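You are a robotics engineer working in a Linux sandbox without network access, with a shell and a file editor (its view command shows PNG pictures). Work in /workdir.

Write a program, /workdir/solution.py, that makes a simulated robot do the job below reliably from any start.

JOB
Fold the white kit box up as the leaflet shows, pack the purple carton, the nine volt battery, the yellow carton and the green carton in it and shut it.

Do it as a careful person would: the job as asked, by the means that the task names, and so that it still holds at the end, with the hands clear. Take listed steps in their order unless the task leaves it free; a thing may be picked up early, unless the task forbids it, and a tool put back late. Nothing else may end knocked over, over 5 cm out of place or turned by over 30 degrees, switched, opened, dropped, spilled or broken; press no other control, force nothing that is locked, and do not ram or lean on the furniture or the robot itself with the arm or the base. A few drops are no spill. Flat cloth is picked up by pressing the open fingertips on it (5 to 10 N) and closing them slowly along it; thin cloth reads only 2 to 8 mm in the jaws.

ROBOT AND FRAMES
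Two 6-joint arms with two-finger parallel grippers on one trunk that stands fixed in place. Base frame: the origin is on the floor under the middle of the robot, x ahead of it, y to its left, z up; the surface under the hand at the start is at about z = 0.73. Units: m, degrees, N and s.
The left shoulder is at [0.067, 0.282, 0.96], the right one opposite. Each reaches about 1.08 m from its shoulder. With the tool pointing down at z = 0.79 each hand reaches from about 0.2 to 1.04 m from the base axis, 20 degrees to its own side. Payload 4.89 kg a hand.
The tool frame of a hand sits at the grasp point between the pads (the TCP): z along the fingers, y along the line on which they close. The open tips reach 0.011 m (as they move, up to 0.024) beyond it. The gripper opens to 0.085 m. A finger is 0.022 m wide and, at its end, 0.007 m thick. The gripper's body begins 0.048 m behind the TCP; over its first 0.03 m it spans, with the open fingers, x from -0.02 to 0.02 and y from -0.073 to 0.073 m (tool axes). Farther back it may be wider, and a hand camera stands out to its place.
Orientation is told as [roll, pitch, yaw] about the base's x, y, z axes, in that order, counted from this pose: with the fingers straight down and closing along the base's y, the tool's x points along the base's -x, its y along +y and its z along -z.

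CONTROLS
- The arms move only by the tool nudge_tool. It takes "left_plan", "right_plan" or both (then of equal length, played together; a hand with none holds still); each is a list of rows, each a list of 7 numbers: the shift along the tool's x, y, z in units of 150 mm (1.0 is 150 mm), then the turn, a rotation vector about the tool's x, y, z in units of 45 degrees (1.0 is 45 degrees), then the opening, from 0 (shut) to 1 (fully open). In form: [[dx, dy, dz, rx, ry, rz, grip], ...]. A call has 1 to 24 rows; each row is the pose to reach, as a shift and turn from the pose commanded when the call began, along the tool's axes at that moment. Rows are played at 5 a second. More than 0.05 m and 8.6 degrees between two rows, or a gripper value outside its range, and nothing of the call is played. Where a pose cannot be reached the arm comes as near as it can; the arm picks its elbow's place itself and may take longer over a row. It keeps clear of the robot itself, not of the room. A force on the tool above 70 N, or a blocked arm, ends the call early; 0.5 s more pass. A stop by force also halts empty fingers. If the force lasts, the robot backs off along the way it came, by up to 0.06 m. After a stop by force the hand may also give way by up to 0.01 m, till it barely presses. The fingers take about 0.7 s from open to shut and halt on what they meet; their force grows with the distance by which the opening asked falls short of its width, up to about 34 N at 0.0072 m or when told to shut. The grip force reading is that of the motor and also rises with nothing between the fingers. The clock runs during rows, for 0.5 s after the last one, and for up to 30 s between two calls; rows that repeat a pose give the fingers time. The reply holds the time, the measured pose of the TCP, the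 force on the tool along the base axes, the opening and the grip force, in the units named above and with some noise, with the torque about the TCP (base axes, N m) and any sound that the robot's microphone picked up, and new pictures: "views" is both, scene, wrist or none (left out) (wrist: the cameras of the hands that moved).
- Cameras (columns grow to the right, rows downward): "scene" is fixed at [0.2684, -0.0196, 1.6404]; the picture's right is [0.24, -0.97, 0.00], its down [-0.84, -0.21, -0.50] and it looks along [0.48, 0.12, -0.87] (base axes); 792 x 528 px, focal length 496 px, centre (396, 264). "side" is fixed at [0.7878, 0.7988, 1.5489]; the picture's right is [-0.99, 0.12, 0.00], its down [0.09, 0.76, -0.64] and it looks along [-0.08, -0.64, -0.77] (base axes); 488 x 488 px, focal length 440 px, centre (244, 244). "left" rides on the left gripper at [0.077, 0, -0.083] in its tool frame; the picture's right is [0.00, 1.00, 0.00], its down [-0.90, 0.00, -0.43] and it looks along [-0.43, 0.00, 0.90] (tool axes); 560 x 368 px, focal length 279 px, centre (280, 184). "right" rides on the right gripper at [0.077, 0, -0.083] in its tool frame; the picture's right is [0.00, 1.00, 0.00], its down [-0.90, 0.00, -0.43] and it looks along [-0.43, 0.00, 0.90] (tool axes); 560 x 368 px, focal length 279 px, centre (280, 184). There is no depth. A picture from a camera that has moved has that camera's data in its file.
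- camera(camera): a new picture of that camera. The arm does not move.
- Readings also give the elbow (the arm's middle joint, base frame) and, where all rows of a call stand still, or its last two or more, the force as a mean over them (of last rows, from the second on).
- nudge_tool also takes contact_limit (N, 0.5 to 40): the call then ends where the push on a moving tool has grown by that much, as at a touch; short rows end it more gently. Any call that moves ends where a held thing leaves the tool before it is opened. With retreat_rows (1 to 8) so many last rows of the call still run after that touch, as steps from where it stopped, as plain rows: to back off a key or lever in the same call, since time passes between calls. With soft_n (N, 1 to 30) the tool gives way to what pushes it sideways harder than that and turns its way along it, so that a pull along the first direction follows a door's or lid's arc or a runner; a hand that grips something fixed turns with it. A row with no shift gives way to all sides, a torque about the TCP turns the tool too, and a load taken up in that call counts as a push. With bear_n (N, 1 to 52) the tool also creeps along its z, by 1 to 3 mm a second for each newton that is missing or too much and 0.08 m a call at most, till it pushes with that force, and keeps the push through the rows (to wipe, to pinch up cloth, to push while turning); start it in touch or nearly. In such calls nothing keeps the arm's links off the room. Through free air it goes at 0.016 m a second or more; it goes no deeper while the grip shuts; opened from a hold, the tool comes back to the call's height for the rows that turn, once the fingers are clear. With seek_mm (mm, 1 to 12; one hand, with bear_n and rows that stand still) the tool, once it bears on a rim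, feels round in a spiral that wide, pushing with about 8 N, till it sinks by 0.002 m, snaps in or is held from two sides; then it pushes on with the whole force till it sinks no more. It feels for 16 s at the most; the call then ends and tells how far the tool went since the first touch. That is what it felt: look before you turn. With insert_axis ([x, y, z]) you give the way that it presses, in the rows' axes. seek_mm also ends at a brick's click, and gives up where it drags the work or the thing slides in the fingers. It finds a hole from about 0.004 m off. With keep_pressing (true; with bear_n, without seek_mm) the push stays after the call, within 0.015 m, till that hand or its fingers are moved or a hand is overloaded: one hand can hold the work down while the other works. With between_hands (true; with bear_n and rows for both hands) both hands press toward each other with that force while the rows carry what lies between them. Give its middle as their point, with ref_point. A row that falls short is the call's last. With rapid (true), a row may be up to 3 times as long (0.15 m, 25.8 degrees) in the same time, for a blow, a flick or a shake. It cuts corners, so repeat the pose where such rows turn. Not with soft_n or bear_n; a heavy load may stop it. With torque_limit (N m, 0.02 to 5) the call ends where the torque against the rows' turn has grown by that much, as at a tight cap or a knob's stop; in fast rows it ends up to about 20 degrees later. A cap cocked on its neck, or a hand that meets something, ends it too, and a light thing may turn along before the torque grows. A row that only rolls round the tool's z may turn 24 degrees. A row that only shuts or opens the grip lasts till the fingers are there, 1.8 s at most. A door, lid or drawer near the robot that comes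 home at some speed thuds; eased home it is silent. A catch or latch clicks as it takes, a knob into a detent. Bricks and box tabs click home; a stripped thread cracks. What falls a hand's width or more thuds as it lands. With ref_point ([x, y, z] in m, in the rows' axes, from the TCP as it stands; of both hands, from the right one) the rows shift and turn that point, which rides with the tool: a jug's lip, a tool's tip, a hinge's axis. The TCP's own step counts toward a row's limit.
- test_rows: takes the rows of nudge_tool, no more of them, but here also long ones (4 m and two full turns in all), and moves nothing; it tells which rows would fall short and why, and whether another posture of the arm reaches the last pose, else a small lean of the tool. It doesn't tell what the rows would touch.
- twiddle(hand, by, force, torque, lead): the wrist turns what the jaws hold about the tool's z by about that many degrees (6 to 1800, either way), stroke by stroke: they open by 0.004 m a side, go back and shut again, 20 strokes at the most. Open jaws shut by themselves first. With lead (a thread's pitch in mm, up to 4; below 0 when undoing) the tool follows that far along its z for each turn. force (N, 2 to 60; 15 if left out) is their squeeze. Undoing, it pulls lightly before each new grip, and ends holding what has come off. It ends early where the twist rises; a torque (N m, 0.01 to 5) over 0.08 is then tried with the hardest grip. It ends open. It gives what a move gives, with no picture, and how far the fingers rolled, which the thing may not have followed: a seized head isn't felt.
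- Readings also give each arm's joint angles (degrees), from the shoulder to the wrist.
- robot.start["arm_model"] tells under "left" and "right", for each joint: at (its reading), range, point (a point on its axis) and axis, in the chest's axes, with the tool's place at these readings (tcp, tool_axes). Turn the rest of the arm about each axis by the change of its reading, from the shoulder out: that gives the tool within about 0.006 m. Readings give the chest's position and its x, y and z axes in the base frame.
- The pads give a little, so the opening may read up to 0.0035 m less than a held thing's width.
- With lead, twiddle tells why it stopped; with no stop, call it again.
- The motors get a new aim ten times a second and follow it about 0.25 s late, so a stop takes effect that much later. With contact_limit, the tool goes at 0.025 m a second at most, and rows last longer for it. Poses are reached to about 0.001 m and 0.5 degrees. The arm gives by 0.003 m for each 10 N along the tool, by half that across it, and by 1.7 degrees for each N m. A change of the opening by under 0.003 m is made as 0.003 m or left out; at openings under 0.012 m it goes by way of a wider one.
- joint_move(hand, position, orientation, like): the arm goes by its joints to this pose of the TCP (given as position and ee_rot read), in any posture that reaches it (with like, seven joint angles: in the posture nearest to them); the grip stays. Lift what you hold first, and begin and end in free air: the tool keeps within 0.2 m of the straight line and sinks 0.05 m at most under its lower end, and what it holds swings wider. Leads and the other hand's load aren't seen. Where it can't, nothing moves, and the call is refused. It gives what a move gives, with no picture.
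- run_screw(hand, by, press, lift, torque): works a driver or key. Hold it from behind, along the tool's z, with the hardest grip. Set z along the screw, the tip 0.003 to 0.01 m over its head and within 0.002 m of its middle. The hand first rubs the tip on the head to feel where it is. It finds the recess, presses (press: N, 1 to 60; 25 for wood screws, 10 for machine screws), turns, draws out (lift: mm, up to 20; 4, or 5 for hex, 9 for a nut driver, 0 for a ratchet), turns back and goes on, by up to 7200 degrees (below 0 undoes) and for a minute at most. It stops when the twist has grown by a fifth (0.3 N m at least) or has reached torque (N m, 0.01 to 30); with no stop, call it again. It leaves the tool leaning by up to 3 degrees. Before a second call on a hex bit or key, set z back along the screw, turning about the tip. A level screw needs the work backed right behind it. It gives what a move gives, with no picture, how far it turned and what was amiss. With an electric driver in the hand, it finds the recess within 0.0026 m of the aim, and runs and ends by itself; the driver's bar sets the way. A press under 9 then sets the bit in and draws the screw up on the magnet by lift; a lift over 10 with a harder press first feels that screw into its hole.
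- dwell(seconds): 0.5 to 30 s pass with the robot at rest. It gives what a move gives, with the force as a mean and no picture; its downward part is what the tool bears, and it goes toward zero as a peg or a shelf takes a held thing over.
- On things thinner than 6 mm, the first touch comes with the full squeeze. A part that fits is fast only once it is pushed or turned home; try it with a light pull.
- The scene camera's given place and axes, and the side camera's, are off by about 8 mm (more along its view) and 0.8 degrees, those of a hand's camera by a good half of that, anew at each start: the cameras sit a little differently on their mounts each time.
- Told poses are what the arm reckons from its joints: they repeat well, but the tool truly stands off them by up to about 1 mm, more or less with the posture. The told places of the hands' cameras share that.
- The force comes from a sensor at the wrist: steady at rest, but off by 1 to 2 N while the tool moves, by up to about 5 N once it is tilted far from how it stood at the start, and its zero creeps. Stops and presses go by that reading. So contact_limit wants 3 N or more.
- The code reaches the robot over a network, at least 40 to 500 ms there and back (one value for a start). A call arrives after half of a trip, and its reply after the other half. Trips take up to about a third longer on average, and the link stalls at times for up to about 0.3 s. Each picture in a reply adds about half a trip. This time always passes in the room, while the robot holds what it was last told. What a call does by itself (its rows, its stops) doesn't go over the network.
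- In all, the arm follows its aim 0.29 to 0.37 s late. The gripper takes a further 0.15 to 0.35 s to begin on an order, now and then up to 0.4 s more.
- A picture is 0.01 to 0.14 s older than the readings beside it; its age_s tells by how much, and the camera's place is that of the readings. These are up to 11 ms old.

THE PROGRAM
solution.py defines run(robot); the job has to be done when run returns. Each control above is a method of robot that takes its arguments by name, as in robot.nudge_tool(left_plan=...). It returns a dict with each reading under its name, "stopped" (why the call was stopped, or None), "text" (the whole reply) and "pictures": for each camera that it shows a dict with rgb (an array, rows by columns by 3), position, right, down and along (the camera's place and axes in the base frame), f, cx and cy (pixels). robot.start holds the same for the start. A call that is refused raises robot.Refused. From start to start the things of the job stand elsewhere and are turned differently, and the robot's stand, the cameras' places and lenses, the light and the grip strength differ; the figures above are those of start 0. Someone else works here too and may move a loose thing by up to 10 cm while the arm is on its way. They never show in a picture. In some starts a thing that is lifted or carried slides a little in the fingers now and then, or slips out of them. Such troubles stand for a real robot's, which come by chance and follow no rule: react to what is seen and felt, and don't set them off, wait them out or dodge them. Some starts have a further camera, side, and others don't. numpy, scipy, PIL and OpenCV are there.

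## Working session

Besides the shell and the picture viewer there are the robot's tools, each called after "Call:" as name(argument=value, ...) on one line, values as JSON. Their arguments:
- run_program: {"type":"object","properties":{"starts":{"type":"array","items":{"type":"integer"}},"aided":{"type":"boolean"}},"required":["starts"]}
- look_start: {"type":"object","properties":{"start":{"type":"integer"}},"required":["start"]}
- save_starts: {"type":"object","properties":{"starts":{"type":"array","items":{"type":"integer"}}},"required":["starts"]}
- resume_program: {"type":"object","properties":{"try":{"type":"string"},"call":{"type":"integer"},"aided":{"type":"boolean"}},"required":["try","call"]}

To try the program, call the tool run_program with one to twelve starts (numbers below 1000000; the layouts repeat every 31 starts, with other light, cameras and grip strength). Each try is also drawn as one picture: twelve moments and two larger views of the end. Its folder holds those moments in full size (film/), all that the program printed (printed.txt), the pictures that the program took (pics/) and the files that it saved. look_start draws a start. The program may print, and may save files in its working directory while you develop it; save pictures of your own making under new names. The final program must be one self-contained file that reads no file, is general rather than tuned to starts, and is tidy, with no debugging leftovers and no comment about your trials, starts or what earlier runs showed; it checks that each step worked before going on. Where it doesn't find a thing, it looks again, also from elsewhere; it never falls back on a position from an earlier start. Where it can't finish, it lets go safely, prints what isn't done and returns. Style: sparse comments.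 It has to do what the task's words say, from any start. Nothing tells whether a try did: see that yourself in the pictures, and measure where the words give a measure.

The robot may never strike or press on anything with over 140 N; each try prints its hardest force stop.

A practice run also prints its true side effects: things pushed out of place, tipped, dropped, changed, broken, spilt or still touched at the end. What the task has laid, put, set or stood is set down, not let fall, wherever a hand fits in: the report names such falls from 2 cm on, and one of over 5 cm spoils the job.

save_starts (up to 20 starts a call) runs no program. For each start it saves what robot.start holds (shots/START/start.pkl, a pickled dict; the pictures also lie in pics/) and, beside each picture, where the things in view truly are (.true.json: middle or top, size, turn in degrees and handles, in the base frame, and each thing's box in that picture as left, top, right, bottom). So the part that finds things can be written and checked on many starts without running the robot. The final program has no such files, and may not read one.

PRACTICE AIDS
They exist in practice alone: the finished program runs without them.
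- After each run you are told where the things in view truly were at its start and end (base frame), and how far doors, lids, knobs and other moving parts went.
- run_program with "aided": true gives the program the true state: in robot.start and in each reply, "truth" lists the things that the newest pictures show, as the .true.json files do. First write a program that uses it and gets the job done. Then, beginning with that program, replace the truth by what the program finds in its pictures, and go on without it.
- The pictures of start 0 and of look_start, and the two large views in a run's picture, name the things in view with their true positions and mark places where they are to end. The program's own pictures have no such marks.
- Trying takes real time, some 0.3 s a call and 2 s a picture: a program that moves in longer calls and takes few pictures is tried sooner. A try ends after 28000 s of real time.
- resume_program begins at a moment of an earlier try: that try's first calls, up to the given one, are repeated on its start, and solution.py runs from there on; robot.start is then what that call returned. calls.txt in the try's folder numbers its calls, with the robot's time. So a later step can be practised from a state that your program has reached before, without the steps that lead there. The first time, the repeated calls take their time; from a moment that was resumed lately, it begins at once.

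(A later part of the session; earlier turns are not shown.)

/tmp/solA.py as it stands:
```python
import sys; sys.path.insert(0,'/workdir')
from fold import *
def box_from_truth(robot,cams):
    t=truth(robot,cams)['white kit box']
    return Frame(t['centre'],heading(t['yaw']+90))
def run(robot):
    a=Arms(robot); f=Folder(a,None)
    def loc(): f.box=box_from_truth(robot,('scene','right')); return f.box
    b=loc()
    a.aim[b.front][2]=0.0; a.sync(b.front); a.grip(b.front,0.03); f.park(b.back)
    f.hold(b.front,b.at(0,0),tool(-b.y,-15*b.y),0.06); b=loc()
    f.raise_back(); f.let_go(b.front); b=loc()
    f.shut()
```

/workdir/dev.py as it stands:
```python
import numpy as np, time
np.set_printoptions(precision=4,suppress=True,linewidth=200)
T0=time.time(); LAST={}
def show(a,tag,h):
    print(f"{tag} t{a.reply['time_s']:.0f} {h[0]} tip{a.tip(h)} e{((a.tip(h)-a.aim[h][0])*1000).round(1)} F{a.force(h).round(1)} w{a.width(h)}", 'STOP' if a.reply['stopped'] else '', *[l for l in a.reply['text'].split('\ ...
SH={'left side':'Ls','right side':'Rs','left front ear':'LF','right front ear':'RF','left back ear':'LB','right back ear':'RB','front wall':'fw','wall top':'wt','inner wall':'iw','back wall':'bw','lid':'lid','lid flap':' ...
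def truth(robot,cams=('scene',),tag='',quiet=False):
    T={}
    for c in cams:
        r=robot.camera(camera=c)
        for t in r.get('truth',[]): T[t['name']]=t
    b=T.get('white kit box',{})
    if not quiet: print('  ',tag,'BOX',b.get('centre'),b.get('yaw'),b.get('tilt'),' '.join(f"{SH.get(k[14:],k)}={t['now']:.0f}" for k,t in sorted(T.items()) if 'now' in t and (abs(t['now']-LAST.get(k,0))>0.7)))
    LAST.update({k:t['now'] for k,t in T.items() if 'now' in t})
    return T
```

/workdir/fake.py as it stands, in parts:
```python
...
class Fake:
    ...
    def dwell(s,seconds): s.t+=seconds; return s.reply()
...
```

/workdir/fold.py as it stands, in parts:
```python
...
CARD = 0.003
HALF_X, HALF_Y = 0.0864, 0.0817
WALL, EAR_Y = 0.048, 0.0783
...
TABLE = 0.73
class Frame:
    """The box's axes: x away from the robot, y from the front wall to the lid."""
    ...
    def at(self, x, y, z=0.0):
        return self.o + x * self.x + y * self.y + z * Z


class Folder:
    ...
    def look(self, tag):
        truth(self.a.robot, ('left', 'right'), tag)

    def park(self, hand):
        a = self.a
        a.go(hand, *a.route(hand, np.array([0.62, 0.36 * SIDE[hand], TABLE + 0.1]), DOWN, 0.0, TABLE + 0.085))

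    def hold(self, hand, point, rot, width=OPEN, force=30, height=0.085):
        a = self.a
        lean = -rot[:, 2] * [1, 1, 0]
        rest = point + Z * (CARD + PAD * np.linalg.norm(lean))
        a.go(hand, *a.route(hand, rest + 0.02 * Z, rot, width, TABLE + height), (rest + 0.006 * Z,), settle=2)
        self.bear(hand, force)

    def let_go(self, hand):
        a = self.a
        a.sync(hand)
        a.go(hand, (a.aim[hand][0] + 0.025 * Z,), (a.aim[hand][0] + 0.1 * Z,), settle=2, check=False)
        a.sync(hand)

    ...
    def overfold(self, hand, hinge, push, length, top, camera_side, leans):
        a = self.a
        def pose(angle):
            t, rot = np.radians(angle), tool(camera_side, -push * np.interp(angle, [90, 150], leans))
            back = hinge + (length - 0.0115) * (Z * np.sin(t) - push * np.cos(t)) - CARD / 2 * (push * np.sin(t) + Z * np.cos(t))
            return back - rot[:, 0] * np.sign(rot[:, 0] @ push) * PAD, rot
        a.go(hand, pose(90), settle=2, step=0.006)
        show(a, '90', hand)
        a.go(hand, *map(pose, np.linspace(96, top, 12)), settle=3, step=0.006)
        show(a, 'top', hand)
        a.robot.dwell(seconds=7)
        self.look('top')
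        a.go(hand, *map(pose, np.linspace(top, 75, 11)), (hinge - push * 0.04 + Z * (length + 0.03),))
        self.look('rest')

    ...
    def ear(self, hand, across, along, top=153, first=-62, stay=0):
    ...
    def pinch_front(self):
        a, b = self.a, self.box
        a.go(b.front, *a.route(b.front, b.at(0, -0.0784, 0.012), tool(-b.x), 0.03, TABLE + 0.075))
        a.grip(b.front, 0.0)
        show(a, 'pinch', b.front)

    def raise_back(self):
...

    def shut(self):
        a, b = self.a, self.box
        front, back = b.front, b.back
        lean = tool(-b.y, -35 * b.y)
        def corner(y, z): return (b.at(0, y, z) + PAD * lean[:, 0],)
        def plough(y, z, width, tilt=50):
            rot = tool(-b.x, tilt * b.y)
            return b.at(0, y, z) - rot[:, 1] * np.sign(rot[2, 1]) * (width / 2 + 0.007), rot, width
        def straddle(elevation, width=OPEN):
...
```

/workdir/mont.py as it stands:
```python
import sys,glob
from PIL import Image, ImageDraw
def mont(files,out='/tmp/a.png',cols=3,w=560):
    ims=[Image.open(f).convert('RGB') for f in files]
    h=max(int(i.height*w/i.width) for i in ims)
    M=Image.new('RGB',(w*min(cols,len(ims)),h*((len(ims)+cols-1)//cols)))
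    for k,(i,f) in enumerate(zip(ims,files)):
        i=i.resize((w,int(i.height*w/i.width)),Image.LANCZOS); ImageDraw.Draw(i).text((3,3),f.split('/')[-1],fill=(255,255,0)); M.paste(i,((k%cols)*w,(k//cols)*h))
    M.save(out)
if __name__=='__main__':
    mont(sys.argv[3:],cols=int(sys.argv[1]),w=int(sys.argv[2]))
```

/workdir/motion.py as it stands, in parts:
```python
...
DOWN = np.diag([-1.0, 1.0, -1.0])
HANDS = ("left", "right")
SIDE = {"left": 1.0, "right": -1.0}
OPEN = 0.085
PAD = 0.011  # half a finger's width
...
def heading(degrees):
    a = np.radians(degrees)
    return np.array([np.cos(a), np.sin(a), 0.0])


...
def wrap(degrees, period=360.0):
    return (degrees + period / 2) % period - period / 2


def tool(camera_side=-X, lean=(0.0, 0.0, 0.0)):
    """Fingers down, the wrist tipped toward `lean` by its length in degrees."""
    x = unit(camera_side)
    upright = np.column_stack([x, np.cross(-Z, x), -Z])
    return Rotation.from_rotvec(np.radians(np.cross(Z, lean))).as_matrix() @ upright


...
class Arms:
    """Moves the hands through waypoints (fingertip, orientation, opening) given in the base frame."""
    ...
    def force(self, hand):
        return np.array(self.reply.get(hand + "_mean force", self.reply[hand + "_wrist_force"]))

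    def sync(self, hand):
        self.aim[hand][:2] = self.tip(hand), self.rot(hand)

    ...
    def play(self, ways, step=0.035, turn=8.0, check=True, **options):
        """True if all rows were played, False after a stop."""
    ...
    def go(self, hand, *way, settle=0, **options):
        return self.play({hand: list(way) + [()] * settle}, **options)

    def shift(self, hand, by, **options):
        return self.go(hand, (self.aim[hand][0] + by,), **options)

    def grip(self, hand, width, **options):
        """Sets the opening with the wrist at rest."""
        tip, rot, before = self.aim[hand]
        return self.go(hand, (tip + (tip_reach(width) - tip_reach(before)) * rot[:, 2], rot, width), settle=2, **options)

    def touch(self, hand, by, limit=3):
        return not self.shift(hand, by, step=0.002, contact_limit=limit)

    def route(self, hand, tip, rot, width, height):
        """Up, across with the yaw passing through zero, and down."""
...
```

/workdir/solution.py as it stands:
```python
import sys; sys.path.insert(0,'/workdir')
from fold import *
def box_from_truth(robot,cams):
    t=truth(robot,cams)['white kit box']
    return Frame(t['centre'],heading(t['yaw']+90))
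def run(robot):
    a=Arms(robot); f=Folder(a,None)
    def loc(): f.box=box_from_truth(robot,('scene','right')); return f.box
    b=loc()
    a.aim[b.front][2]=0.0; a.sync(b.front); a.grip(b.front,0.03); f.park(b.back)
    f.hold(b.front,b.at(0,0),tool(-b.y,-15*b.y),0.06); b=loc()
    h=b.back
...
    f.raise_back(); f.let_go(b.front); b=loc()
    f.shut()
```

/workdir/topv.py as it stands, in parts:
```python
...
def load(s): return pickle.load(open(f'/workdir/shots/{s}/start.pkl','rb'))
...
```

```bash
cd /workdir && cp solution.py /tmp/solA.py && python - <<'E'
s=open('/workdir/solution.py').read()
s=s.replace("    f.raise_back()","""    h=b.back
    a.go(h,*a.route(h,b.at(0,0.255,0.035),tool(-b.x),0.0,0.85),(b.at(0,0.275,0.035),),(b.at(0,0.293,0.03),),(b.at(0,0.302,0.026),),settle=3); f.look('unbent')
    a.shift(h,0.08*Z); f.look('rest'); f.park(h)
    f.raise_back()""")
open('/workdir/solution.py','w').write(s)
E
```

```text
(no output)
```

Call:
resume_program(try="031_start14", call=328, aided=true)

```text
start 14: the program ran to its end; ended at 616 s after 84 calls; force stops 0; side effects: kit box flap is still touched; picture: runs/032_start14/film.png
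truly, at the start (base frame, m): white kit box middle [0.783, -0.067, 0.731], turned 0.0 degrees; purple carton middle [0.755, 0.301, 0.738], turned 124.0 degrees; white kit box inside top [0.783, -0.065, 0.733], turned 0.0 degrees; nine volt battery middle [0.935, 0.329, 0.739], turned -139.0 degrees; yellow carton middle [0.729, -0.305, 0.74], turned 39.0 degrees; green carton middle [0.946, -0.368, 0.739], turned 58.0 degrees; white kit box left lid wing middle [0.683, 0.143, 0.731], turned to 0.0 degrees (shut 90.0, open 0.0); white kit box lid flap middle [0.784, 0.235, 0.731], turned to 0.0 degrees (shut 90.0, open 0.0); white kit box lid middle [0.783, 0.139, 0.731], turned to 0.0 degrees (shut 90.0, open 0.0); white kit box left back ear middle [0.673, 0.039, 0.731], turned to 0.0 degrees (shut 90.0, open 0.0); white kit box inner wall middle [0.783, -0.227, 0.731], turned to 0.0 degrees (shut 90.0, open 0.0); white kit box wall top middle [0.783, -0.2, 0.731], turned to -0.0 degrees (shut 90.0, open 0.0); white kit box back wall middle [0.783, 0.039, 0.731], turned to -0.0 degrees (shut 90.0, open 0.0); white kit box left front ear middle [0.672, -0.174, 0.731], turned to -0.0 degrees (shut 90.0, open 0.0); white kit box front wall middle [0.783, -0.173, 0.731], turned to -0.0 degrees (shut 90.0, open 0.0); white kit box right lid wing middle [0.884, 0.142, 0.731], turned to 0.0 degrees (shut 90.0, open 0.0)
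truly, at the end (base frame, m): white kit box middle [0.7, -0.197, 0.731], turned 0.0 degrees; purple carton middle [0.756, 0.302, 0.738], turned 124.0 degrees; white kit box inside top [0.7, -0.195, 0.733], turned 0.0 degrees; nine volt battery middle [0.935, 0.329, 0.739], turned -139.0 degrees; yellow carton middle [0.82, -0.385, 0.74], turned 38.0 degrees; green carton middle [0.946, -0.368, 0.739], turned 58.0 degrees; white kit box lid flap middle [0.699, -0.065, 0.925], turned to 78.9 degrees (shut 90.0, open 0.0); white kit box wall top middle [0.7, -0.275, 0.78], turned to 85.8 degrees (shut 90.0, open 0.0); white kit box inner wall middle [0.7, -0.272, 0.756], turned to 93.3 degrees (shut 90.0, open 0.0); white kit box front wall middle [0.7, -0.279, 0.756], turned to 89.4 degrees (shut 90.0, open 0.0); white kit box lid middle [0.699, -0.066, 0.843], turned to 25.0 degrees (shut 90.0, open 0.0); white kit box left side middle [0.613, -0.197, 0.756], turned to 89.0 degrees (shut 90.0, open 0.0); white kit box right side middle [0.787, -0.196, 0.756], turned to 89.0 degrees (shut 90.0, open 0.0); white kit box left front ear middle [0.643, -0.276, 0.756], turned to 89.6 degrees (shut 90.0, open 0.0); white kit box right front ear middle [0.758, -0.275, 0.756], turned to 89.6 degrees (shut 90.0, open 0.0); white kit box left back ear middle [0.639, -0.123, 0.756], turned to 98.4 degrees (shut 90.0, open 0.0)
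truly, parts that move: white kit box left lid wing turns from 90 (shut) to 0 (open) degrees: 0 at the start, 0 to 160.3 on the way, 93.7 at the end; white kit box lid flap turns from 90 (shut) to 0 (open) degrees: 0 at the start, 0 to 166.2 on the way, 78.9 at the end; white kit box lid turns from 90 (shut) to 0 (open) degrees: 0 at the start, -1.3 to 94.8 on the way, 25 at the end; white kit box left back ear turns from 90 (shut) to 0 (open) degrees: 0 at the start, -68.8 to 165.6 on the way, 98.4 at the end; white kit box inner wall turns from 90 (shut) to 0 (open) degrees: 0 at the start, 0 to 108.5 on the way, 93.3 at the end; white kit box wall top turns from 90 (shut) to 0 (open) degrees: -0 at the start, -0.1 to 89.4 on the way, 85.8 at the end; white kit box back wall turns from 90 (shut) to 0 (open) degrees: -0 at the start, -0.1 to 92.1 on the way, 57.8 at the end; white kit box left front ear turns from 90 (shut) to 0 (open) degrees: -0 at the start, -68.9 to 151.9 on the way, 89.6 at the end
77, 0.731] 0.0 0 bw=91 LB=100 RB=100
dwelt t541 l tip[0.6219 0.0179 0.7558] e[-0.3  3.9 -1.9] F[-3.8 12.6 -0.7] w0.0 
   rest BOX [0.701, -0.078, 0.731] 0.0 0 bw=45 LB=99 RB=97
    BOX [0.699, -0.077, 0.731] 0.0 0 
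under t568 l tip[0.6996 0.0569 0.7522] e[0.6 0.5 0.1] F[3.1 0.6 3.2] w0.0119 
    BOX [0.699, -0.077, 0.731] 0.0 0 lid=19 Rw=99
wall t570 l tip[0.6993 0.0145 0.7629] e[0.3 0.6 0.8] F[2.8 2.6 3.5] w0.0119 
    BOX [0.699, -0.078, 0.731] 0.0 0 bw=87 lid=21
over t573 l tip[0.6997 0.0202 0.7798] e[0.7 0.6 0.6] F[2.7 2.2 2.9] w0.0296 
    BOX [0.699, -0.073, 0.743] 0.0 8 bw=84
lid t575 l tip[0.6997 0.008  0.7792] e[0.7 0.9 0. ] F[2.8 4.  3.4] w0.0313 
    BOX [0.699, -0.075, 0.741] 0.0 6 bw=91 fw=90
e35 t578 l tip[ 0.6991 -0.0026  0.7795] e[0.1 1.  0.1] F[3.4 5.1 4.2] w0.0384 
    BOX [0.699, -0.076, 0.74] 0.0 6 
e25 t582 l tip[ 0.702  -0.0197  0.7947] e[3.  9.2 5.7] F[ 0.2 26.1 12. ] w0.0765 
    BOX [0.701, -0.08, 0.756] -1.0 17 bw=92 LB=138 lid=52 flap=77 RB=137
flap t585 r tip[ 0.6988 -0.1794  0.8082] e[0. 0. 0.] F[ 0.1 -1.2  1.3] w0.0697 STOP stopped in row 11 (right hand): the held thing left the tool; the commanded pose is now the measured one
    BOX [0.701, -0.136, 0.731] 0.0 0 bw=77 fw=89 LB=99 lid=46 RB=97
e16 t587 l tip[ 0.6998 -0.0313  0.785 ] e[0.8 0.7 1.3] F[1.8 1.4 2.8] w0.0853 
e16 t587 r tip[ 0.6988 -0.1558  0.7864] e[-0.2 -0.4 -0.1] F[ 0.  -1.5  1.7] w0.0697 
    BOX [0.7, -0.137, 0.731] 0.0 0 bw=83 lid=51
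e11 t589 l tip[ 0.7004 -0.033   0.7847] e[1.4 0.4 4.2] F[1.9 2.9 7.7] w0.0867 
    BOX [0.7, -0.137, 0.731] 0.0 0 bw=84 lid=50 flap=78
off t592 r tip[ 0.6987 -0.1963  0.789 ] e[-0.3 -0.3  0.3] F[ 0.1 -1.1  1.4] w0.0697 
    BOX [0.7, -0.137, 0.731] 0.0 0 bw=89 flap=76
e4 t594 l tip[ 0.7006 -0.035   0.782 ] e[ 1.6 -0.1  6.2] F[ 0.7  1.7 11.7] w0.086 
    BOX [0.7, -0.137, 0.731] 0.0 0 bw=91 lid=55 flap=77
e0 t596 l tip[ 0.7011 -0.0361  0.782 ] e[ 2.1 -0.5  9. ] F[-0.9  2.2 17. ] w0.0864 
    BOX [0.7, -0.137, 0.731] 0.0 0 
e-3 t598 l tip[ 0.7014 -0.0366  0.7822] e[ 2.4 -0.7 11.4] F[-0.7  3.  20.1] w0.0857 
    BOX [0.7, -0.137, 0.731] 0.0 0 flap=76
e3 t611 l tip[ 0.7014 -0.0335  0.7793] e[2.4 1.5 4.2] F[3.3 2.2 8.2] w0.0864 
    BOX [0.7, -0.138, 0.731] 0.0 0 bw=91 lid=55 flap=78
e10 t612 l tip[ 0.6995 -0.0328  0.7807] e[0.5 0.9 0.9] F[0.9 0.7 1.5] w0.0853 
    BOX [0.7, -0.196, 0.731] 1.0 0 bw=58 lid=30
up t616 l tip[ 0.6999 -0.0022  0.9002] e[0.9 1.5 0.4] F[1.  1.  1.2] w0.0853 
    BOX [0.7, -0.197, 0.731] 0.0 0 lid=25 flap=79
```

```bash
cd /workdir && cut -c1-130 runs/032_start14/printed.txt | sed 's/BOX//' | head -30
```

```text
     [0.696, -0.074, 0.732] 0.0 0 bw=2 fw=90 iw=93 LB=99 LF=90 Lw=94 Ls=89 RF=90 Rs=89 wt=88
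hold t521 r tip[ 0.6976 -0.0738  0.7346] e[ 0.9  0.5 -1.5] F[-2.7 -0.7 23.1] w0.0632 
     [0.696, -0.075, 0.731] 0.0 0 flap=99 RB=97 wt=86
   unbent  [0.696, -0.075, 0.731] 0.0 0 lid=-1 flap=44
   rest  [0.696, -0.075, 0.731] 0.0 0 flap=72
raise t535 l tip[0.6137 0.0433 0.7267] e[-0.6 -0.4 -2.7] F[-3.6  0.8 -4.8] w0.0 
     [0.697, -0.074, 0.731] 0.0 0 bw=21
raise t538 l tip[0.6157 0.0359 0.7433] e[-1.6  0.6 -3.3] F[-4.9  4.3 -6. ] w0.0 
     [0.699, -0.075, 0.731] -1.0 0 bw=57
raise t541 l tip[0.6219 0.0179 0.7558] e[-0.3  3.9 -1.9] F[-3.8 12.6 -0.7] w0.0 
     [0.7, -0.077, 0.731] 0.0 0 bw=91 LB=100 RB=100
dwelt t541 l tip[0.6219 0.0179 0.7558] e[-0.3  3.9 -1.9] F[-3.8 12.6 -0.7] w0.0 
   rest  [0.701, -0.078, 0.731] 0.0 0 bw=45 LB=99 RB=97
     [0.699, -0.077, 0.731] 0.0 0 
under t568 l tip[0.6996 0.0569 0.7522] e[0.6 0.5 0.1] F[3.1 0.6 3.2] w0.0119 
     [0.699, -0.077, 0.731] 0.0 0 lid=19 Rw=99
wall t570 l tip[0.6993 0.0145 0.7629] e[0.3 0.6 0.8] F[2.8 2.6 3.5] w0.0119 
     [0.699, -0.078, 0.731] 0.0 0 bw=87 lid=21
over t573 l tip[0.6997 0.0202 0.7798] e[0.7 0.6 0.6] F[2.7 2.2 2.9] w0.0296 
     [0.699, -0.073, 0.743] 0.0 8 bw=84
lid t575 l tip[0.6997 0.008  0.7792] e[0.7 0.9 0. ] F[2.8 4.  3.4] w0.0313 
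     [0.699, -0.075, 0.741] 0.0 6 bw=91 fw=90
e35 t578 l tip[ 0.6991 -0.0026  0.7795] e[0.1 1.  0.1] F[3.4 5.1 4.2] w0.0384 
     [0.699, -0.076, 0.74] 0.0 6 
e25 t582 l tip[ 0.702  -0.0197  0.7947] e[3.  9.2 5.7] F[ 0.2 26.1 12. ] w0.0765 
     [0.701, -0.08, 0.756] -1.0 17 bw=92 LB=138 lid=52 flap=77 RB=137
flap t585 r tip[ 0.6988 -0.1794  0.8082] e[0. 0. 0.] F[ 0.1 -1.2  1.3] w0.0697 STOP stopped in row 11 (right hand): the held thing
     [0.701, -0.136, 0.731] 0.0 0 bw=77 fw=89 LB=99 lid=46 RB=97
e16 t587 l tip[ 0.6998 -0.0313  0.785 ] e[0.8 0.7 1.3] F[1.8 1.4 2.8] w0.0853 
e16 t587 r tip[ 0.6988 -0.1558  0.7864] e[-0.2 -0.4 -0.1] F[ 0.  -1.5  1.7] w0.0697 
```

```bash
cd /workdir && ls runs/032_start14/pics | grep png | tail -44 | tr '\n' ' '; awk '$2>580 && $2<600' runs/032_start14/calls.txt | tr '\n' ';'; ls runs/032_start14/film
```

```text
388_left.png 389_right.png 393_left.png 394_right.png 396_left.png 397_right.png 399_left.png 400_right.png 404_left.png 405_right.png 407_scene.png 408_right.png 412_left.png 413_right.png 415_left.png 416_right.png 418_left.png 419_right.png 421_left.png 422_right.png 424_left.png 425_right.png 427_left.png 428_right.png 431_left.png 432_right.png 434_left.png 435_right.png 437_left.png 438_right.png 440_left.png 441_right.png 443_left.png 444_right.png 446_left.png 447_right.png 449_left.png 450_right.png 453_left.png 454_right.png 456_left.png 457_right.png 459_left.png 460_right.png 379 582.3 s nudge_tool;380 582.4 s camera;381 582.5 s camera;382 585.3 s nudge_tool;383 585.4 s camera;384 585.5 s camera;385 587.3 s nudge_tool;386 587.4 s camera;387 587.5 s camera;388 589.3 s nudge_tool;389 589.4 s camera;390 589.5 s camera;391 591.7 s nudge_tool;392 591.8 s camera;393 592.0 s camera;394 594.0 s nudge_tool;395 594.0 s camera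;396 594.2 s camera;397 596.0 s nudge_tool;398 596.0 s camera;399 596.2 s camera;400 598.0 s nudge_tool;401 598.1 s camera;402 598.2 s camera;00_0s.png
01_21s.png
02_53s.png
03_78s.png
04_118s.png
05_154s.png
06_215s.png
07_268s.png
08_376s.png
09_472s.png
10_556s.png
11_616s.png
```

```bash
cd /workdir/runs/032_start14/pics && python ../../../mont.py 3 480 421_left.png 424_left.png 427_left.png 428_right.png 443_left.png 444_right.png; python - <<'E'
import json,glob
for n in ('427_left','428_right','443_left','444_right'):
    f=f'/workdir/runs/032_start14/pics/{n}.true.json'
    try:
        for t in json.load(open(f))['things']:
            if 'kit' in t['name']: print(n,t['name'][14:],t.get('centre'),t.get('now'),t.get('size'))
    except Exception as e: print(e)
E
```

```text
[Errno 2] No such file or directory: '/workdir/runs/032_start14/pics/427_left.true.json'
[Errno 2] No such file or directory: '/workdir/runs/032_start14/pics/428_right.true.json'
[Errno 2] No such file or directory: '/workdir/runs/032_start14/pics/443_left.true.json'
[Errno 2] No such file or directory: '/workdir/runs/032_start14/pics/444_right.true.json'
```

View /tmp/a.png

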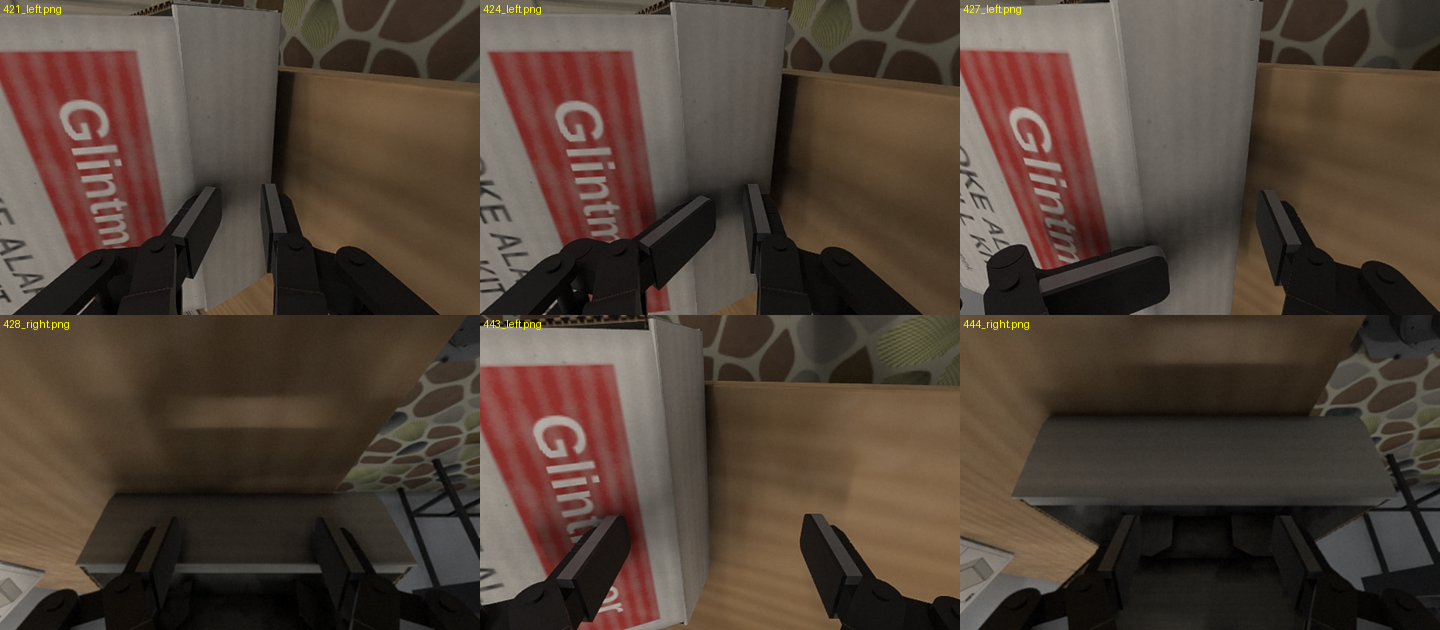

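```bash
cd /workdir
awk '$2>540 && $2<566' runs/032_start14/calls.txt | tr '\n' ';'
python - <<'E'
s=open('fold.py').read()
k=s.index('    def shut(')
s=s[:k]+'''    def shut(self, tuck=True):
        a, b = self.a, self.box
        front, back = b.front, b.back
        lean = tool(-b.y, -35 * b.y)
        def corner(y, z): return (b.at(0, y, z) + PAD * lean[:, 0],)
        def behind(angle, along, ahead=0.0, tilt=38):
            wall, lid = np.radians([min(angle, 90), angle])
            rot = tool(b.y, tilt * b.y)
            point = b.at(0, HALF_Y + WALL * np.cos(wall) + along * np.cos(lid) + CARD / 2 * np.sin(lid) - ahead,
                         CARD / 2 + WALL * np.sin(wall) + along * np.sin(lid) - CARD / 2 * np.cos(lid))
            return point + PAD * rot[:, 0], rot, 0.07
        def on_lid(e, along=0.035, ahead=0.001): return behind(180 - e, along, ahead, np.clip(e - 5, 0, 38))
        def flap(elevation, fold):
            e, t = np.radians(elevation), np.radians(fold - elevation)
            return corner(HALF_Y - 0.153 * np.cos(e) - 0.029 * np.cos(t) - 0.0015 * np.sin(t),
                          max(0.061, 0.0494 + 0.153 * np.sin(e) - 0.029 * np.sin(t) + 0.0015 * np.cos(t)))
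        def step(tag, ways, **kw):
            a.play({h: list(w) + [(), ()] for h, w in ways.items()}, **kw)
            for h in ways: show(a, tag, h)
            truth(a.robot, ('scene', 'left', 'right'))
        a.go(front, *a.route(front, *corner(-0.095, 0.044), lean, 0.07, TABLE + 0.1), corner(-0.0835, 0.044), settle=2)
        tip, rot, width = behind(35, 0.018)
        a.go(back, *a.route(back, tip + 0.16 * b.y, rot, width, TABLE + 0.22))
        step('under', {back: [behind(35, 0.018)]}, step=0.02)
        step('wall', {back: [behind(t, 0.018) for t in np.linspace(40, 90, 11)]}, step=0.006)
        step('e60', {back: [on_lid(e, 0.018) for e in (85, 80, 75, 70, 65, 60)]}, step=0.004)
        step('e40', {back: [on_lid(e, s) for e, s in ((55, 0.02), (50, 0.023), (45, 0.026), (40, 0.029))]}, step=0.004)
        step('e25', {back: [on_lid(e, s) for e, s in ((35, 0.032), (30, 0.035), (25, 0.035))]}, step=0.004)
        if tuck:
            step('flap', {front: [corner(-0.11, 0.044), flap(25, 45), flap(25, 60), flap(25, 80), flap(25, 101)]}, step=0.008)
            step('e16', {back: [on_lid(e) for e in (22, 19, 16)], front: [flap(e, 101) for e in (22, 19, 16)]})
        step('e11', {back: [on_lid(e) for e in (14, 12.5, 11)]})
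        if tuck:
            step('off', {front: [corner(-0.11, 0.065), corner(-0.11, 0.04), corner(-0.0835, 0.04)]}, step=0.01)
        step('e0', {back: [on_lid(e) for e in (8, 5, 2, 0)]})
        step('e-5', {back: [on_lid(e) for e in (-2, -5)]})
        a.go(front, corner(-0.11, 0.044), corner(-0.11, 0.09), (b.at(0, -0.06, 0.08), tool(-b.y, -30 * b.y)))
        a.touch(front, -0.035 * Z, 12); show(a, 'press', front); self.look('')
        a.robot.dwell(seconds=10)
        step('up', {back: [(a.aim[back][0] + 0.1 * Z + 0.05 * b.y,)]}, step=0.015)
        step('up2', {front: [(a.aim[front][0] + 0.006 * Z,)]}, step=0.002)
        step('up3', {front: [(a.aim[front][0] + 0.05 * Z - 0.08 * b.y,)]}, step=0.01)
        a.robot.dwell(seconds=10); truth(a.robot, ('scene', 'left', 'right'))
'''
open('fold.py','w').write(s)
E
cat > solution.py <<'E'
import sys; sys.path.insert(0,'/workdir')
from fold import *
def run(robot):
    a=Arms(robot); f=Folder(a,None)
    def loc():
        t=truth(robot,('scene','right'))['white kit box']; f.box=Frame(t['centre'],heading(t['yaw']+90)); return f.box
    b=loc()
    for h in HANDS: a.go(h,*a.route(h,np.array([0.62,0.36*SIDE[h],0.9]),DOWN,0.0,0.85))
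    for name,p,yaw,w,ht,slot in (('purple carton',(0.756,0.302),124,0.053,0.017,(-0.036,0.026)),('nine volt battery',(0.935,0.329),-139,0.026,0.018,(-0.036,-0.032)),('green carton',(0.946,-0.368),58,0.044,0.018,(0.036,0.028)),('yellow carton',(0.82,-0.385),38,0.036,0.02,(0.036,-0.028))):
        h='left' if p[1]>0 else 'right'
        for k in range(2):
            R=tool(-heading(wrap(yaw,180))); tip=np.array([*p,TABLE+0.006])
            a.go(h,*a.route(h,tip+0.03*Z,R,w+0.02,0.8),settle=2)
            t=truth(robot,(h,),quiet=True)[name]; p,yaw=t['centre'][:2],t['yaw']
        R=tool(-heading(wrap(yaw,180))); tip=np.array([*p,TABLE+0.006])
        a.go(h,(tip+0.03*Z,R),(tip,),settle=2); f0=a.force(h); a.grip(h,w-0.007)
        a.shift(h,0.07*Z,settle=4); print(name,a.width(h),a.force(h)-f0)
        goal=b.at(*slot,0.0095); R=tool(-b.x)
        a.go(h,(np.array([0.62,0.3*SIDE[h],0.93]),R),(goal+0.19*Z,),(goal+0.01*Z,)); a.go(h,(goal,),step=0.004,settle=2); show(a,'set',h)
        a.grip(h,w+0.007); a.go(h,(goal+0.19*Z,),(np.array([0.62,0.36*SIDE[h],0.93]),))
    b=loc()
    f.shut()
E
```

```text
352 540.7 s nudge_tool;353 540.8 s camera;354 540.9 s camera;355 551.5 s dwell;356 554.1 s nudge_tool;357 554.2 s camera;358 554.3 s camera;359 555.7 s nudge_tool;360 555.8 s camera;361 555.9 s camera;362 558.9 s nudge_tool;363 564.6 s nudge_tool;
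```

```bash
cd /workdir && sed -i 's/0\.93\]/0.95]/g; s/goal+0\.19\*Z/goal+0.21*Z/g' solution.py && cp solution.py /tmp/pack_test.py
```

```text
(no output)
```

Call:
resume_program(try="032_start14", call=361, aided=true)

```text
start 14: the program ran to its end; ended at 745 s after 119 calls; force stops 0; side effects: none; picture: runs/033_start14/film.png
truly, at the start (base frame, m): white kit box middle [0.783, -0.067, 0.731], turned 0.0 degrees; purple carton middle [0.755, 0.301, 0.738], turned 124.0 degrees; white kit box inside top [0.783, -0.065, 0.733], turned 0.0 degrees; nine volt battery middle [0.935, 0.329, 0.739], turned -139.0 degrees; yellow carton middle [0.729, -0.305, 0.74], turned 39.0 degrees; green carton middle [0.946, -0.368, 0.739], turned 58.0 degrees; white kit box left lid wing middle [0.683, 0.143, 0.731], turned to 0.0 degrees (shut 90.0, open 0.0); white kit box lid flap middle [0.784, 0.235, 0.731], turned to 0.0 degrees (shut 90.0, open 0.0); white kit box lid middle [0.783, 0.139, 0.731], turned to 0.0 degrees (shut 90.0, open 0.0); white kit box left back ear middle [0.673, 0.039, 0.731], turned to 0.0 degrees (shut 90.0, open 0.0); white kit box inner wall middle [0.783, -0.227, 0.731], turned to 0.0 degrees (shut 90.0, open 0.0); white kit box wall top middle [0.783, -0.2, 0.731], turned to -0.0 degrees (shut 90.0, open 0.0); white kit box back wall middle [0.783, 0.039, 0.731], turned to -0.0 degrees (shut 90.0, open 0.0); white kit box left front ear middle [0.672, -0.174, 0.731], turned to -0.0 degrees (shut 90.0, open 0.0); white kit box front wall middle [0.783, -0.173, 0.731], turned to -0.0 degrees (shut 90.0, open 0.0); white kit box right lid wing middle [0.884, 0.142, 0.731], turned to 0.0 degrees (shut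 90.0, open 0.0)
truly, at the end (base frame, m): white kit box middle [0.7, -0.077, 0.731], turned 0.0 degrees; purple carton middle [0.664, -0.051, 0.741], turned 179.0 degrees; white kit box inside top [0.7, -0.075, 0.733], turned 0.0 degrees; nine volt battery middle [0.663, -0.109, 0.742], turned -180.0 degrees; yellow carton middle [0.736, -0.105, 0.743], turned 0.0 degrees; green carton middle [0.735, -0.047, 0.742], turned 0.0 degrees; white kit box lid flap middle [0.7, -0.021, 0.911], turned to 91.7 degrees (shut 90.0, open 0.0); white kit box lid middle [0.7, 0.016, 0.843], turned to 53.9 degrees (shut 90.0, open 0.0); white kit box wall top middle [0.7, -0.156, 0.78], turned to 86.0 degrees (shut 90.0, open 0.0); white kit box left lid wing middle [0.619, -0.002, 0.841], turned to 93.7 degrees (shut 90.0, open 0.0); white kit box right lid wing middle [0.779, -0.002, 0.841], turned to 99.0 degrees (shut 90.0, open 0.0); white kit box front wall middle [0.7, -0.159, 0.756], turned to 89.4 degrees (shut 90.0, open 0.0); white kit box inner wall middle [0.7, -0.152, 0.756], turned to 93.1 degrees (shut 90.0, open 0.0); white kit box back wall middle [0.7, 0.02, 0.75], turned to 50.2 degrees (shut 90.0, open 0.0); white kit box left back ear middle [0.64, 0.001, 0.756], turned to 90.3 degrees (shut 90.0, open 0.0); white kit box right back ear middle [0.76, 0.001, 0.756], turned to 89.7 degrees (shut 90.0, open 0.0)
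truly, parts that move: white kit box left lid wing turns from 90 (shut) to 0 (open) degrees: 0 at the start, 0 to 93.7 on the way, 93.7 at the end; white kit box lid flap turns from 90 (shut) to 0 (open) degrees: 0 at the start, 0 to 102.5 on the way, 91.7 at the end; white kit box lid turns from 90 (shut) to 0 (open) degrees: 0 at the start, -1.3 to 92.1 on the way, 53.9 at the end; white kit box left back ear turns from 90 (shut) to 0 (open) degrees: 0 at the start, 0 to 101.2 on the way, 90.3 at the end; white kit box inner wall turns from 90 (shut) to 0 (open) degrees: 0 at the start, 0 to 93.1 on the way, 93.1 at the end; white kit box wall top turns from 90 (shut) to 0 (open) degrees: -0 at the start, -0 to 87.5 on the way, 86 at the end; white kit box back wall turns from 90 (shut) to 0 (open) degrees: -0 at the start, -0 to 90.9 on the way, 50.2 at the end; white kit box left front ear turns from 90 (shut) to 0 (open) degrees: -0 at the start, -0 to 89.6 on the way, 89.6 at the end
 0.7354 -0.0489  0.7398] e[0.4 0.1 0.3] F[-0.2 -0.   0.1] w0.0432 
yellow carton 0.0357 [-0.54 -0.08 -0.03]
set t659 r tip[ 0.7351 -0.1048  0.7396] e[0.1 0.2 0.1] F[-0.4  0.  -0.2] w0.0357 
    BOX [0.699, -0.077, 0.731] 0.0 0 
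under t677 l tip[0.6985 0.0676 0.7619] e[-0.5 -0.7  0.5] F[2.3 0.8 2. ] w0.0707 
    BOX [0.699, -0.077, 0.731] 0.0 0 bw=46 LB=96
wall t680 l tip[0.6986 0.0156 0.7915] e[-0.4  0.8  0.7] F[1.7 1.9 2.7] w0.0707 
    BOX [0.699, -0.077, 0.731] 0.0 0 bw=80 lid=32
e60 t683 l tip[0.6985 0.0049 0.7908] e[-0.5  0.3  1.7] F[2.7 2.  3.3] w0.0707 
    BOX [0.699, -0.077, 0.731] 0.0 0 bw=87 lid=36
e40 t686 l tip[ 0.6982 -0.0085  0.7937] e[-0.8  0.1  0.8] F[2.2 2.5 2.7] w0.0707 
    BOX [0.699, -0.077, 0.731] 0.0 0 bw=91 lid=48
e25 t689 l tip[ 0.6986 -0.0172  0.7932] e[-0.4 -0.2  1.3] F[1.4 1.8 2.7] w0.0711 
    BOX [0.699, -0.077, 0.731] 0.0 0 lid=62
flap t694 r tip[ 0.6987 -0.1517  0.8102] e[-0.3 -0.2  0.2] F[ 0.2 -2.1  2. ] w0.0707 
    BOX [0.699, -0.077, 0.731] 0.0 0 lid=63 flap=102
e16 t696 l tip[ 0.6983 -0.0187  0.7899] e[-0.7 -0.   1.4] F[1.3 1.3 2.7] w0.0707 
e16 t696 r tip[ 0.6987 -0.1558  0.7865] e[-0.3 -0.4 -0. ] F[ 0.4 -1.5  2. ] w0.0704 
    BOX [0.699, -0.077, 0.731] 0.0 0 lid=71
e11 t698 l tip[ 0.6986 -0.0197  0.789 ] e[-0.4 -0.3  2.5] F[0.4 2.6 3.9] w0.0711 
    BOX [0.699, -0.077, 0.731] 0.0 0 lid=74 flap=102
off t702 r tip[ 0.6989 -0.1697  0.763 ] e[-0.1 -0.2 -0.7] F[ 0.  -2.   1.2] w0.0707 
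    BOX [0.699, -0.077, 0.731] 0.0 0 lid=76 flap=97
e0 t704 l tip[ 0.6986 -0.0209  0.7825] e[-0.4 -0.6  1.5] F[-0.5  0.9  2.5] w0.0707 
    BOX [0.699, -0.077, 0.731] 0.0 0 lid=87 flap=93
e-5 t706 l tip[ 0.6987 -0.021   0.7812] e[-0.3 -0.7  3.2] F[-0.8  1.5  5.4] w0.0711 
    BOX [0.699, -0.077, 0.731] 0.0 0 lid=89 flap=92
press t714 r tip[ 0.6989 -0.137   0.7822] e[0. 0. 0.] F[-1.3 -1.5  8. ] w0.0619 STOP stopped in row 18 (right hand): the force on the tool changed by as much as was asked; the commanded pose now lies on the row's line, as far along as the tool got
    BOX [0.7, -0.077, 0.731] 0.0 0 lid=92 flap=91
up t728 l tip[0.6985 0.0288 0.8802] e[-0.5 -0.9  2.2] F[-0.4  1.2 -0.1] w0.0704 
    BOX [0.7, -0.077, 0.731] 0.0 0 
up2 t730 r tip[ 0.6986 -0.1368  0.7859] e[-0.3  0.1 -2.3] F[-0.1 -0.9  1.2] w0.07 
    BOX [0.7, -0.077, 0.731] 0.0 0 bw=89 lid=91
up3 t733 r tip[ 0.6994 -0.2165  0.8363] e[ 0.4  0.4 -1.9] F[-0. -1.  1.] w0.07 
    BOX [0.7, -0.077, 0.731] 0.0 0 bw=50 LB=90 lid=54 flap=92 RB=90
    BOX [0.7, -0.077, 0.731] 0.0 0
```

```bash
cd /workdir && cut -c1-130 runs/033_start14/printed.txt | sed 's/BOX//' | head -24
```

```text
     [0.699, -0.077, 0.731] 0.0 0 bw=45 fw=89 iw=93 LB=99 Lw=94 Ls=89 lid=19 RB=97 Rs=89 wt=86
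purple carton 0.0524 [-0.62  0.32 -0.98]
set t582 l tip[ 0.6627 -0.0515  0.7407] e[-0.3 -0.5  1.2] F[-0.3  0.8 -0.9] w0.0524 
nine volt battery 0.0265 [-0.6  -0.26 -0.22]
set t608 l tip[ 0.6621 -0.109   0.7407] e[-0.9  0.   1.2] F[-0.7  0.8 -0.3] w0.0265 
green carton 0.0432 [-0.4   0.   -0.14]
set t635 r tip[ 0.7354 -0.0489  0.7398] e[0.4 0.1 0.3] F[-0.2 -0.   0.1] w0.0432 
yellow carton 0.0357 [-0.54 -0.08 -0.03]
set t659 r tip[ 0.7351 -0.1048  0.7396] e[0.1 0.2 0.1] F[-0.4  0.  -0.2] w0.0357 
     [0.699, -0.077, 0.731] 0.0 0 
under t677 l tip[0.6985 0.0676 0.7619] e[-0.5 -0.7  0.5] F[2.3 0.8 2. ] w0.0707 
     [0.699, -0.077, 0.731] 0.0 0 bw=46 LB=96
wall t680 l tip[0.6986 0.0156 0.7915] e[-0.4  0.8  0.7] F[1.7 1.9 2.7] w0.0707 
     [0.699, -0.077, 0.731] 0.0 0 bw=80 lid=32
e60 t683 l tip[0.6985 0.0049 0.7908] e[-0.5  0.3  1.7] F[2.7 2.  3.3] w0.0707 
     [0.699, -0.077, 0.731] 0.0 0 bw=87 lid=36
e40 t686 l tip[ 0.6982 -0.0085  0.7937] e[-0.8  0.1  0.8] F[2.2 2.5 2.7] w0.0707 
     [0.699, -0.077, 0.731] 0.0 0 bw=91 lid=48
e25 t689 l tip[ 0.6986 -0.0172  0.7932] e[-0.4 -0.2  1.3] F[1.4 1.8 2.7] w0.0711 
     [0.699, -0.077, 0.731] 0.0 0 lid=62
flap t694 r tip[ 0.6987 -0.1517  0.8102] e[-0.3 -0.2  0.2] F[ 0.2 -2.1  2. ] w0.0707 
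     [0.699, -0.077, 0.731] 0.0 0 lid=63 flap=102
e16 t696 l tip[ 0.6983 -0.0187  0.7899] e[-0.7 -0.   1.4] F[1.3 1.3 2.7] w0.0707 
e16 t696 r tip[ 0.6987 -0.1558  0.7865] e[-0.3 -0.4 -0. ] F[ 0.4 -1.5  2. ] w0.0704 
```

```bash
cd /workdir
awk '$2>398 && $2<412' runs/030_start14/calls.txt | tr '\n' ';'
python - <<'E'
s=open('fold.py').read()
s=s.replace("        a.robot.dwell(seconds=7)\n        self.look('top')","        if top > 120: a.robot.dwell(seconds=7)\n        self.look('top')")
s=s.replace("a.go(hand, *map(pose, np.linspace(96, top, 12)), settle=3, step=0.006)","a.go(hand, *map(pose, np.linspace(90, top, int((top - 90) / 6) + 2)), settle=3, step=0.006)")
s=s.replace("np.linspace(top, 75, 11)), (hinge - push * 0.04 + Z * (length + 0.03),))","np.linspace(top, 75, int((top - 75) / 9) + 2)), (hinge - push * 0.055 + Z * (length + 0.01),))")
s=s.replace("flap(25, 45), flap(25, 60)","flap(25, 35), flap(25, 48), flap(25, 60)")
open('fold.py','w').write(s)
s=open('/tmp/pack_test.py').read()
s=s.replace("    b=loc()\n    for h in HANDS:","""    b=loc()
    f.hold(b.front,b.at(0,0.18),tool(-b.y,-20*b.y),0.07,height=0.14); b=loc()
    f.flap(98); b=loc()
    f.pinch_front()
    a.go(b.front,(a.aim[b.front][0]-0.04*X,tool(-X)),step=0.005,settle=2); b=loc()
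    for across in (1,-1): f.ear(b.back,across,1,164,50,7)
    a.sync(b.front); a.grip(b.front,0.03); f.park(b.back)
    f.hold(b.front,b.at(0,0),tool(-b.y,-15*b.y),0.06); b=loc()
    f.raise_back(); f.let_go(b.front); b=loc()
    for h in HANDS:""")
open('solution.py','w').write(s)
E
```

```text
264 398.3 s nudge_tool;265 398.4 s camera;266 398.5 s camera;267 401.7 s nudge_tool;268 403.7 s nudge_tool;269 403.8 s camera;270 403.9 s camera;271 408.9 s nudge_tool;272 410.8 s nudge_tool;
```

Call:
resume_program(try="030_start14", call=270, aided=true)

```text
start 14: the program ran to its end; ended at 723 s after 196 calls; force stops 0; side effects: kit box flap is still touched; picture: runs/034_start14/film.png
truly, at the start (base frame, m): white kit box middle [0.783, -0.067, 0.731], turned 0.0 degrees; purple carton middle [0.755, 0.301, 0.738], turned 124.0 degrees; white kit box inside top [0.783, -0.065, 0.733], turned 0.0 degrees; nine volt battery middle [0.935, 0.329, 0.739], turned -139.0 degrees; yellow carton middle [0.729, -0.305, 0.74], turned 39.0 degrees; green carton middle [0.946, -0.368, 0.739], turned 58.0 degrees; white kit box left lid wing middle [0.683, 0.143, 0.731], turned to 0.0 degrees (shut 90.0, open 0.0); white kit box lid flap middle [0.784, 0.235, 0.731], turned to 0.0 degrees (shut 90.0, open 0.0); white kit box lid middle [0.783, 0.139, 0.731], turned to 0.0 degrees (shut 90.0, open 0.0); white kit box left back ear middle [0.673, 0.039, 0.731], turned to 0.0 degrees (shut 90.0, open 0.0); white kit box inner wall middle [0.783, -0.227, 0.731], turned to 0.0 degrees (shut 90.0, open 0.0); white kit box wall top middle [0.783, -0.2, 0.731], turned to -0.0 degrees (shut 90.0, open 0.0); white kit box back wall middle [0.783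, 0.039, 0.731], turned to -0.0 degrees (shut 90.0, open 0.0); white kit box left front ear middle [0.672, -0.174, 0.731], turned to -0.0 degrees (shut 90.0, open 0.0); white kit box front wall middle [0.783, -0.173, 0.731], turned to -0.0 degrees (shut 90.0, open 0.0); white kit box right lid wing middle [0.884, 0.142, 0.731], turned to 0.0 degrees (shut 90.0, open 0.0)
truly, at the end (base frame, m): white kit box middle [0.7, -0.066, 0.731], turned -2.0 degrees; purple carton middle [0.664, -0.038, 0.741], turned 178.0 degrees; white kit box inside top [0.7, -0.064, 0.733], turned -2.0 degrees; nine volt battery middle [0.662, -0.097, 0.742], turned 178.0 degrees; yellow carton middle [0.735, -0.096, 0.743], turned -2.0 degrees; green carton middle [0.736, -0.038, 0.742], turned -1.0 degrees; white kit box lid flap middle [0.702, -0.001, 0.921], turned to -82.6 degrees (shut 90.0, open 0.0); white kit box lid middle [0.703, 0.012, 0.841], turned to 58.2 degrees (shut 90.0, open 0.0); white kit box right lid wing middle [0.781, -0.009, 0.837], turned to 98.7 degrees (shut 90.0, open 0.0); white kit box left lid wing middle [0.621, -0.003, 0.837], turned to 93.6 degrees (shut 90.0, open 0.0); white kit box wall top middle [0.697, -0.144, 0.78], turned to 85.9 degrees (shut 90.0, open 0.0); white kit box front wall middle [0.697, -0.148, 0.756], turned to 89.4 degrees (shut 90.0, open 0.0); white kit box inner wall middle [0.697, -0.14, 0.756], turned to 93.2 degrees (shut 90.0, open 0.0); white kit box right front ear middle [0.754, -0.146, 0.756], turned to 89.6 degrees (shut 90.0, open 0.0); white kit box back wall middle [0.703, 0.029, 0.751], turned to 55.4 degrees (shut 90.0, open 0.0); white kit box right back ear middle [0.762, 0.011, 0.756], turned to 88.8 degrees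 (shut 90.0, open 0.0)
truly, parts that move: white kit box left lid wing turns from 90 (shut) to 0 (open) degrees: 0 at the start, 0 to 160.3 on the way, 93.6 at the end; white kit box lid flap turns from 90 (shut) to 0 (open) degrees: 0 at the start, -139.4 to 0.2 on the way, -82.6 at the end; white kit box lid turns from 90 (shut) to 0 (open) degrees: 0 at the start, 0 to 95 on the way, 58.2 at the end; white kit box left back ear turns from 90 (shut) to 0 (open) degrees: 0 at the start, -68.8 to 163.5 on the way, 89.5 at the end; white kit box inner wall turns from 90 (shut) to 0 (open) degrees: 0 at the start, 0 to 108.5 on the way, 93.2 at the end; white kit box wall top turns from 90 (shut) to 0 (open) degrees: -0 at the start, -0.1 to 89.4 on the way, 85.9 at the end; white kit box back wall turns from 90 (shut) to 0 (open) degrees: -0 at the start, -0.1 to 90.7 on the way, 55.4 at the end; white kit box left front ear turns from 90 (shut) to 0 (open) degrees: -0 at the start, -68.9 to 151.9 on the way, 89.6 at the end
357 [-0.39 -0.12 -0.45]
set t640 r tip[ 0.7349 -0.1031  0.7395] e[-0.1  0.1 -0. ] F[-0.2 -0.  -0.2] w0.0357 
    BOX [0.7, -0.074, 0.731] -2.0 0 
under t657 l tip[0.7044 0.0709 0.7611] e[-0.6 -0.3 -0.3] F[2.4 0.9 2.4] w0.0704 
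    BOX [0.7, -0.074, 0.731] -2.0 0 bw=45 lid=20
wall t661 l tip[0.7032 0.0186 0.7909] e[-0.1  0.8  0.2] F[2.5 2.  2. ] w0.0704 
    BOX [0.7, -0.074, 0.731] -2.0 0 bw=80 lid=30
e60 t664 l tip[0.7027 0.0083 0.7898] e[-0.2  0.7  0.7] F[2.4 2.  3.7] w0.0707 
    BOX [0.7, -0.074, 0.731] -2.0 0 bw=86 lid=38
e40 t667 l tip[ 0.7027 -0.006   0.7932] e[ 0.3 -0.5  0.2] F[2.1 2.  2.3] w0.0704 
    BOX [0.7, -0.074, 0.731] -2.0 0 bw=91 lid=49
e25 t669 l tip[ 0.702  -0.0141  0.7926] e[-0.1  0.   0.7] F[1.4 2.  2.7] w0.0707 
    BOX [0.7, -0.074, 0.731] -2.0 0 lid=63
flap t674 r tip[ 0.6971 -0.1484  0.8103] e[-0.3 -0.   0.4] F[ 0.2 -2.   1.7] w0.07 
    BOX [0.7, -0.074, 0.731] -2.0 0 
e16 t677 l tip[ 0.7037 -0.016   0.7927] e[ 1.7 -0.2  4.2] F[1.3 4.6 7.7] w0.0626 
e16 t677 r tip[ 0.697  -0.1526  0.7867] e[-0.3 -0.2  0.2] F[ 0.2 -2.7  1.2] w0.07 
    BOX [0.7, -0.075, 0.731] -2.0 0 lid=69 flap=-5
e11 t680 l tip[ 0.7033 -0.0163  0.7908] e[1.3 0.2 4.3] F[-0.2  4.9  9.9] w0.0724 
    BOX [0.7, -0.075, 0.731] -2.0 0 flap=-5
off t681 r tip[ 0.6962 -0.1889  0.7887] e[0. 0. 0.] F[ 0.  -0.8  1.5] w0.07 STOP stopped in row 5 (left hand): the held thing left the tool; the commanded pose is now the measured one
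    BOX [0.7, -0.075, 0.731] -2.0 0 lid=78 flap=-1
e0 t684 l tip[ 0.7018 -0.0185  0.785 ] e[-0.2 -1.2  4. ] F[-0.9  2.   6.3] w0.0711 
    BOX [0.7, -0.076, 0.731] -2.0 0 lid=82
e-5 t686 l tip[ 0.7023 -0.0184  0.7839] e[ 0.3 -1.1  5.9] F[-1.6  2.6 10.6] w0.0724 
    BOX [0.7, -0.076, 0.731] -2.0 0 lid=83 flap=-5
press t693 r tip[ 0.698  -0.1354  0.7859] e[0. 0. 0.] F[-0.1 -2.8  3.4] w0.0704 STOP stopped in row 17 (right hand): the force on the tool changed by as much as was asked; the commanded pose now lies on the row's line, as far along as the tool got
    BOX [0.7, -0.075, 0.731] -2.0 0 bw=89 LB=90 lid=94 flap=-139 RB=90
up t706 l tip[0.7042 0.032  0.8803] e[ 0.5 -0.6  2.3] F[-0.1  1.1 -0.3] w0.0697 
    BOX [0.7, -0.074, 0.731] -2.0 0 
up2 t708 r tip[ 0.6976 -0.1351  0.7916] e[-0.4  0.3 -0.3] F[-0.3 -2.4  1.8] w0.07 
    BOX [0.7, -0.066, 0.731] -2.0 0 flap=-117
up3 t712 r tip[ 0.6955 -0.214   0.8415] e[ 0.3  1.3 -0.4] F[-0.2 -1.2  1.2] w0.07 
    BOX [0.7, -0.066, 0.731] -2.0 0 bw=55 lid=58 flap=-83 RB=89
    BOX [0.7, -0.066, 0.731] -2.0 0
```

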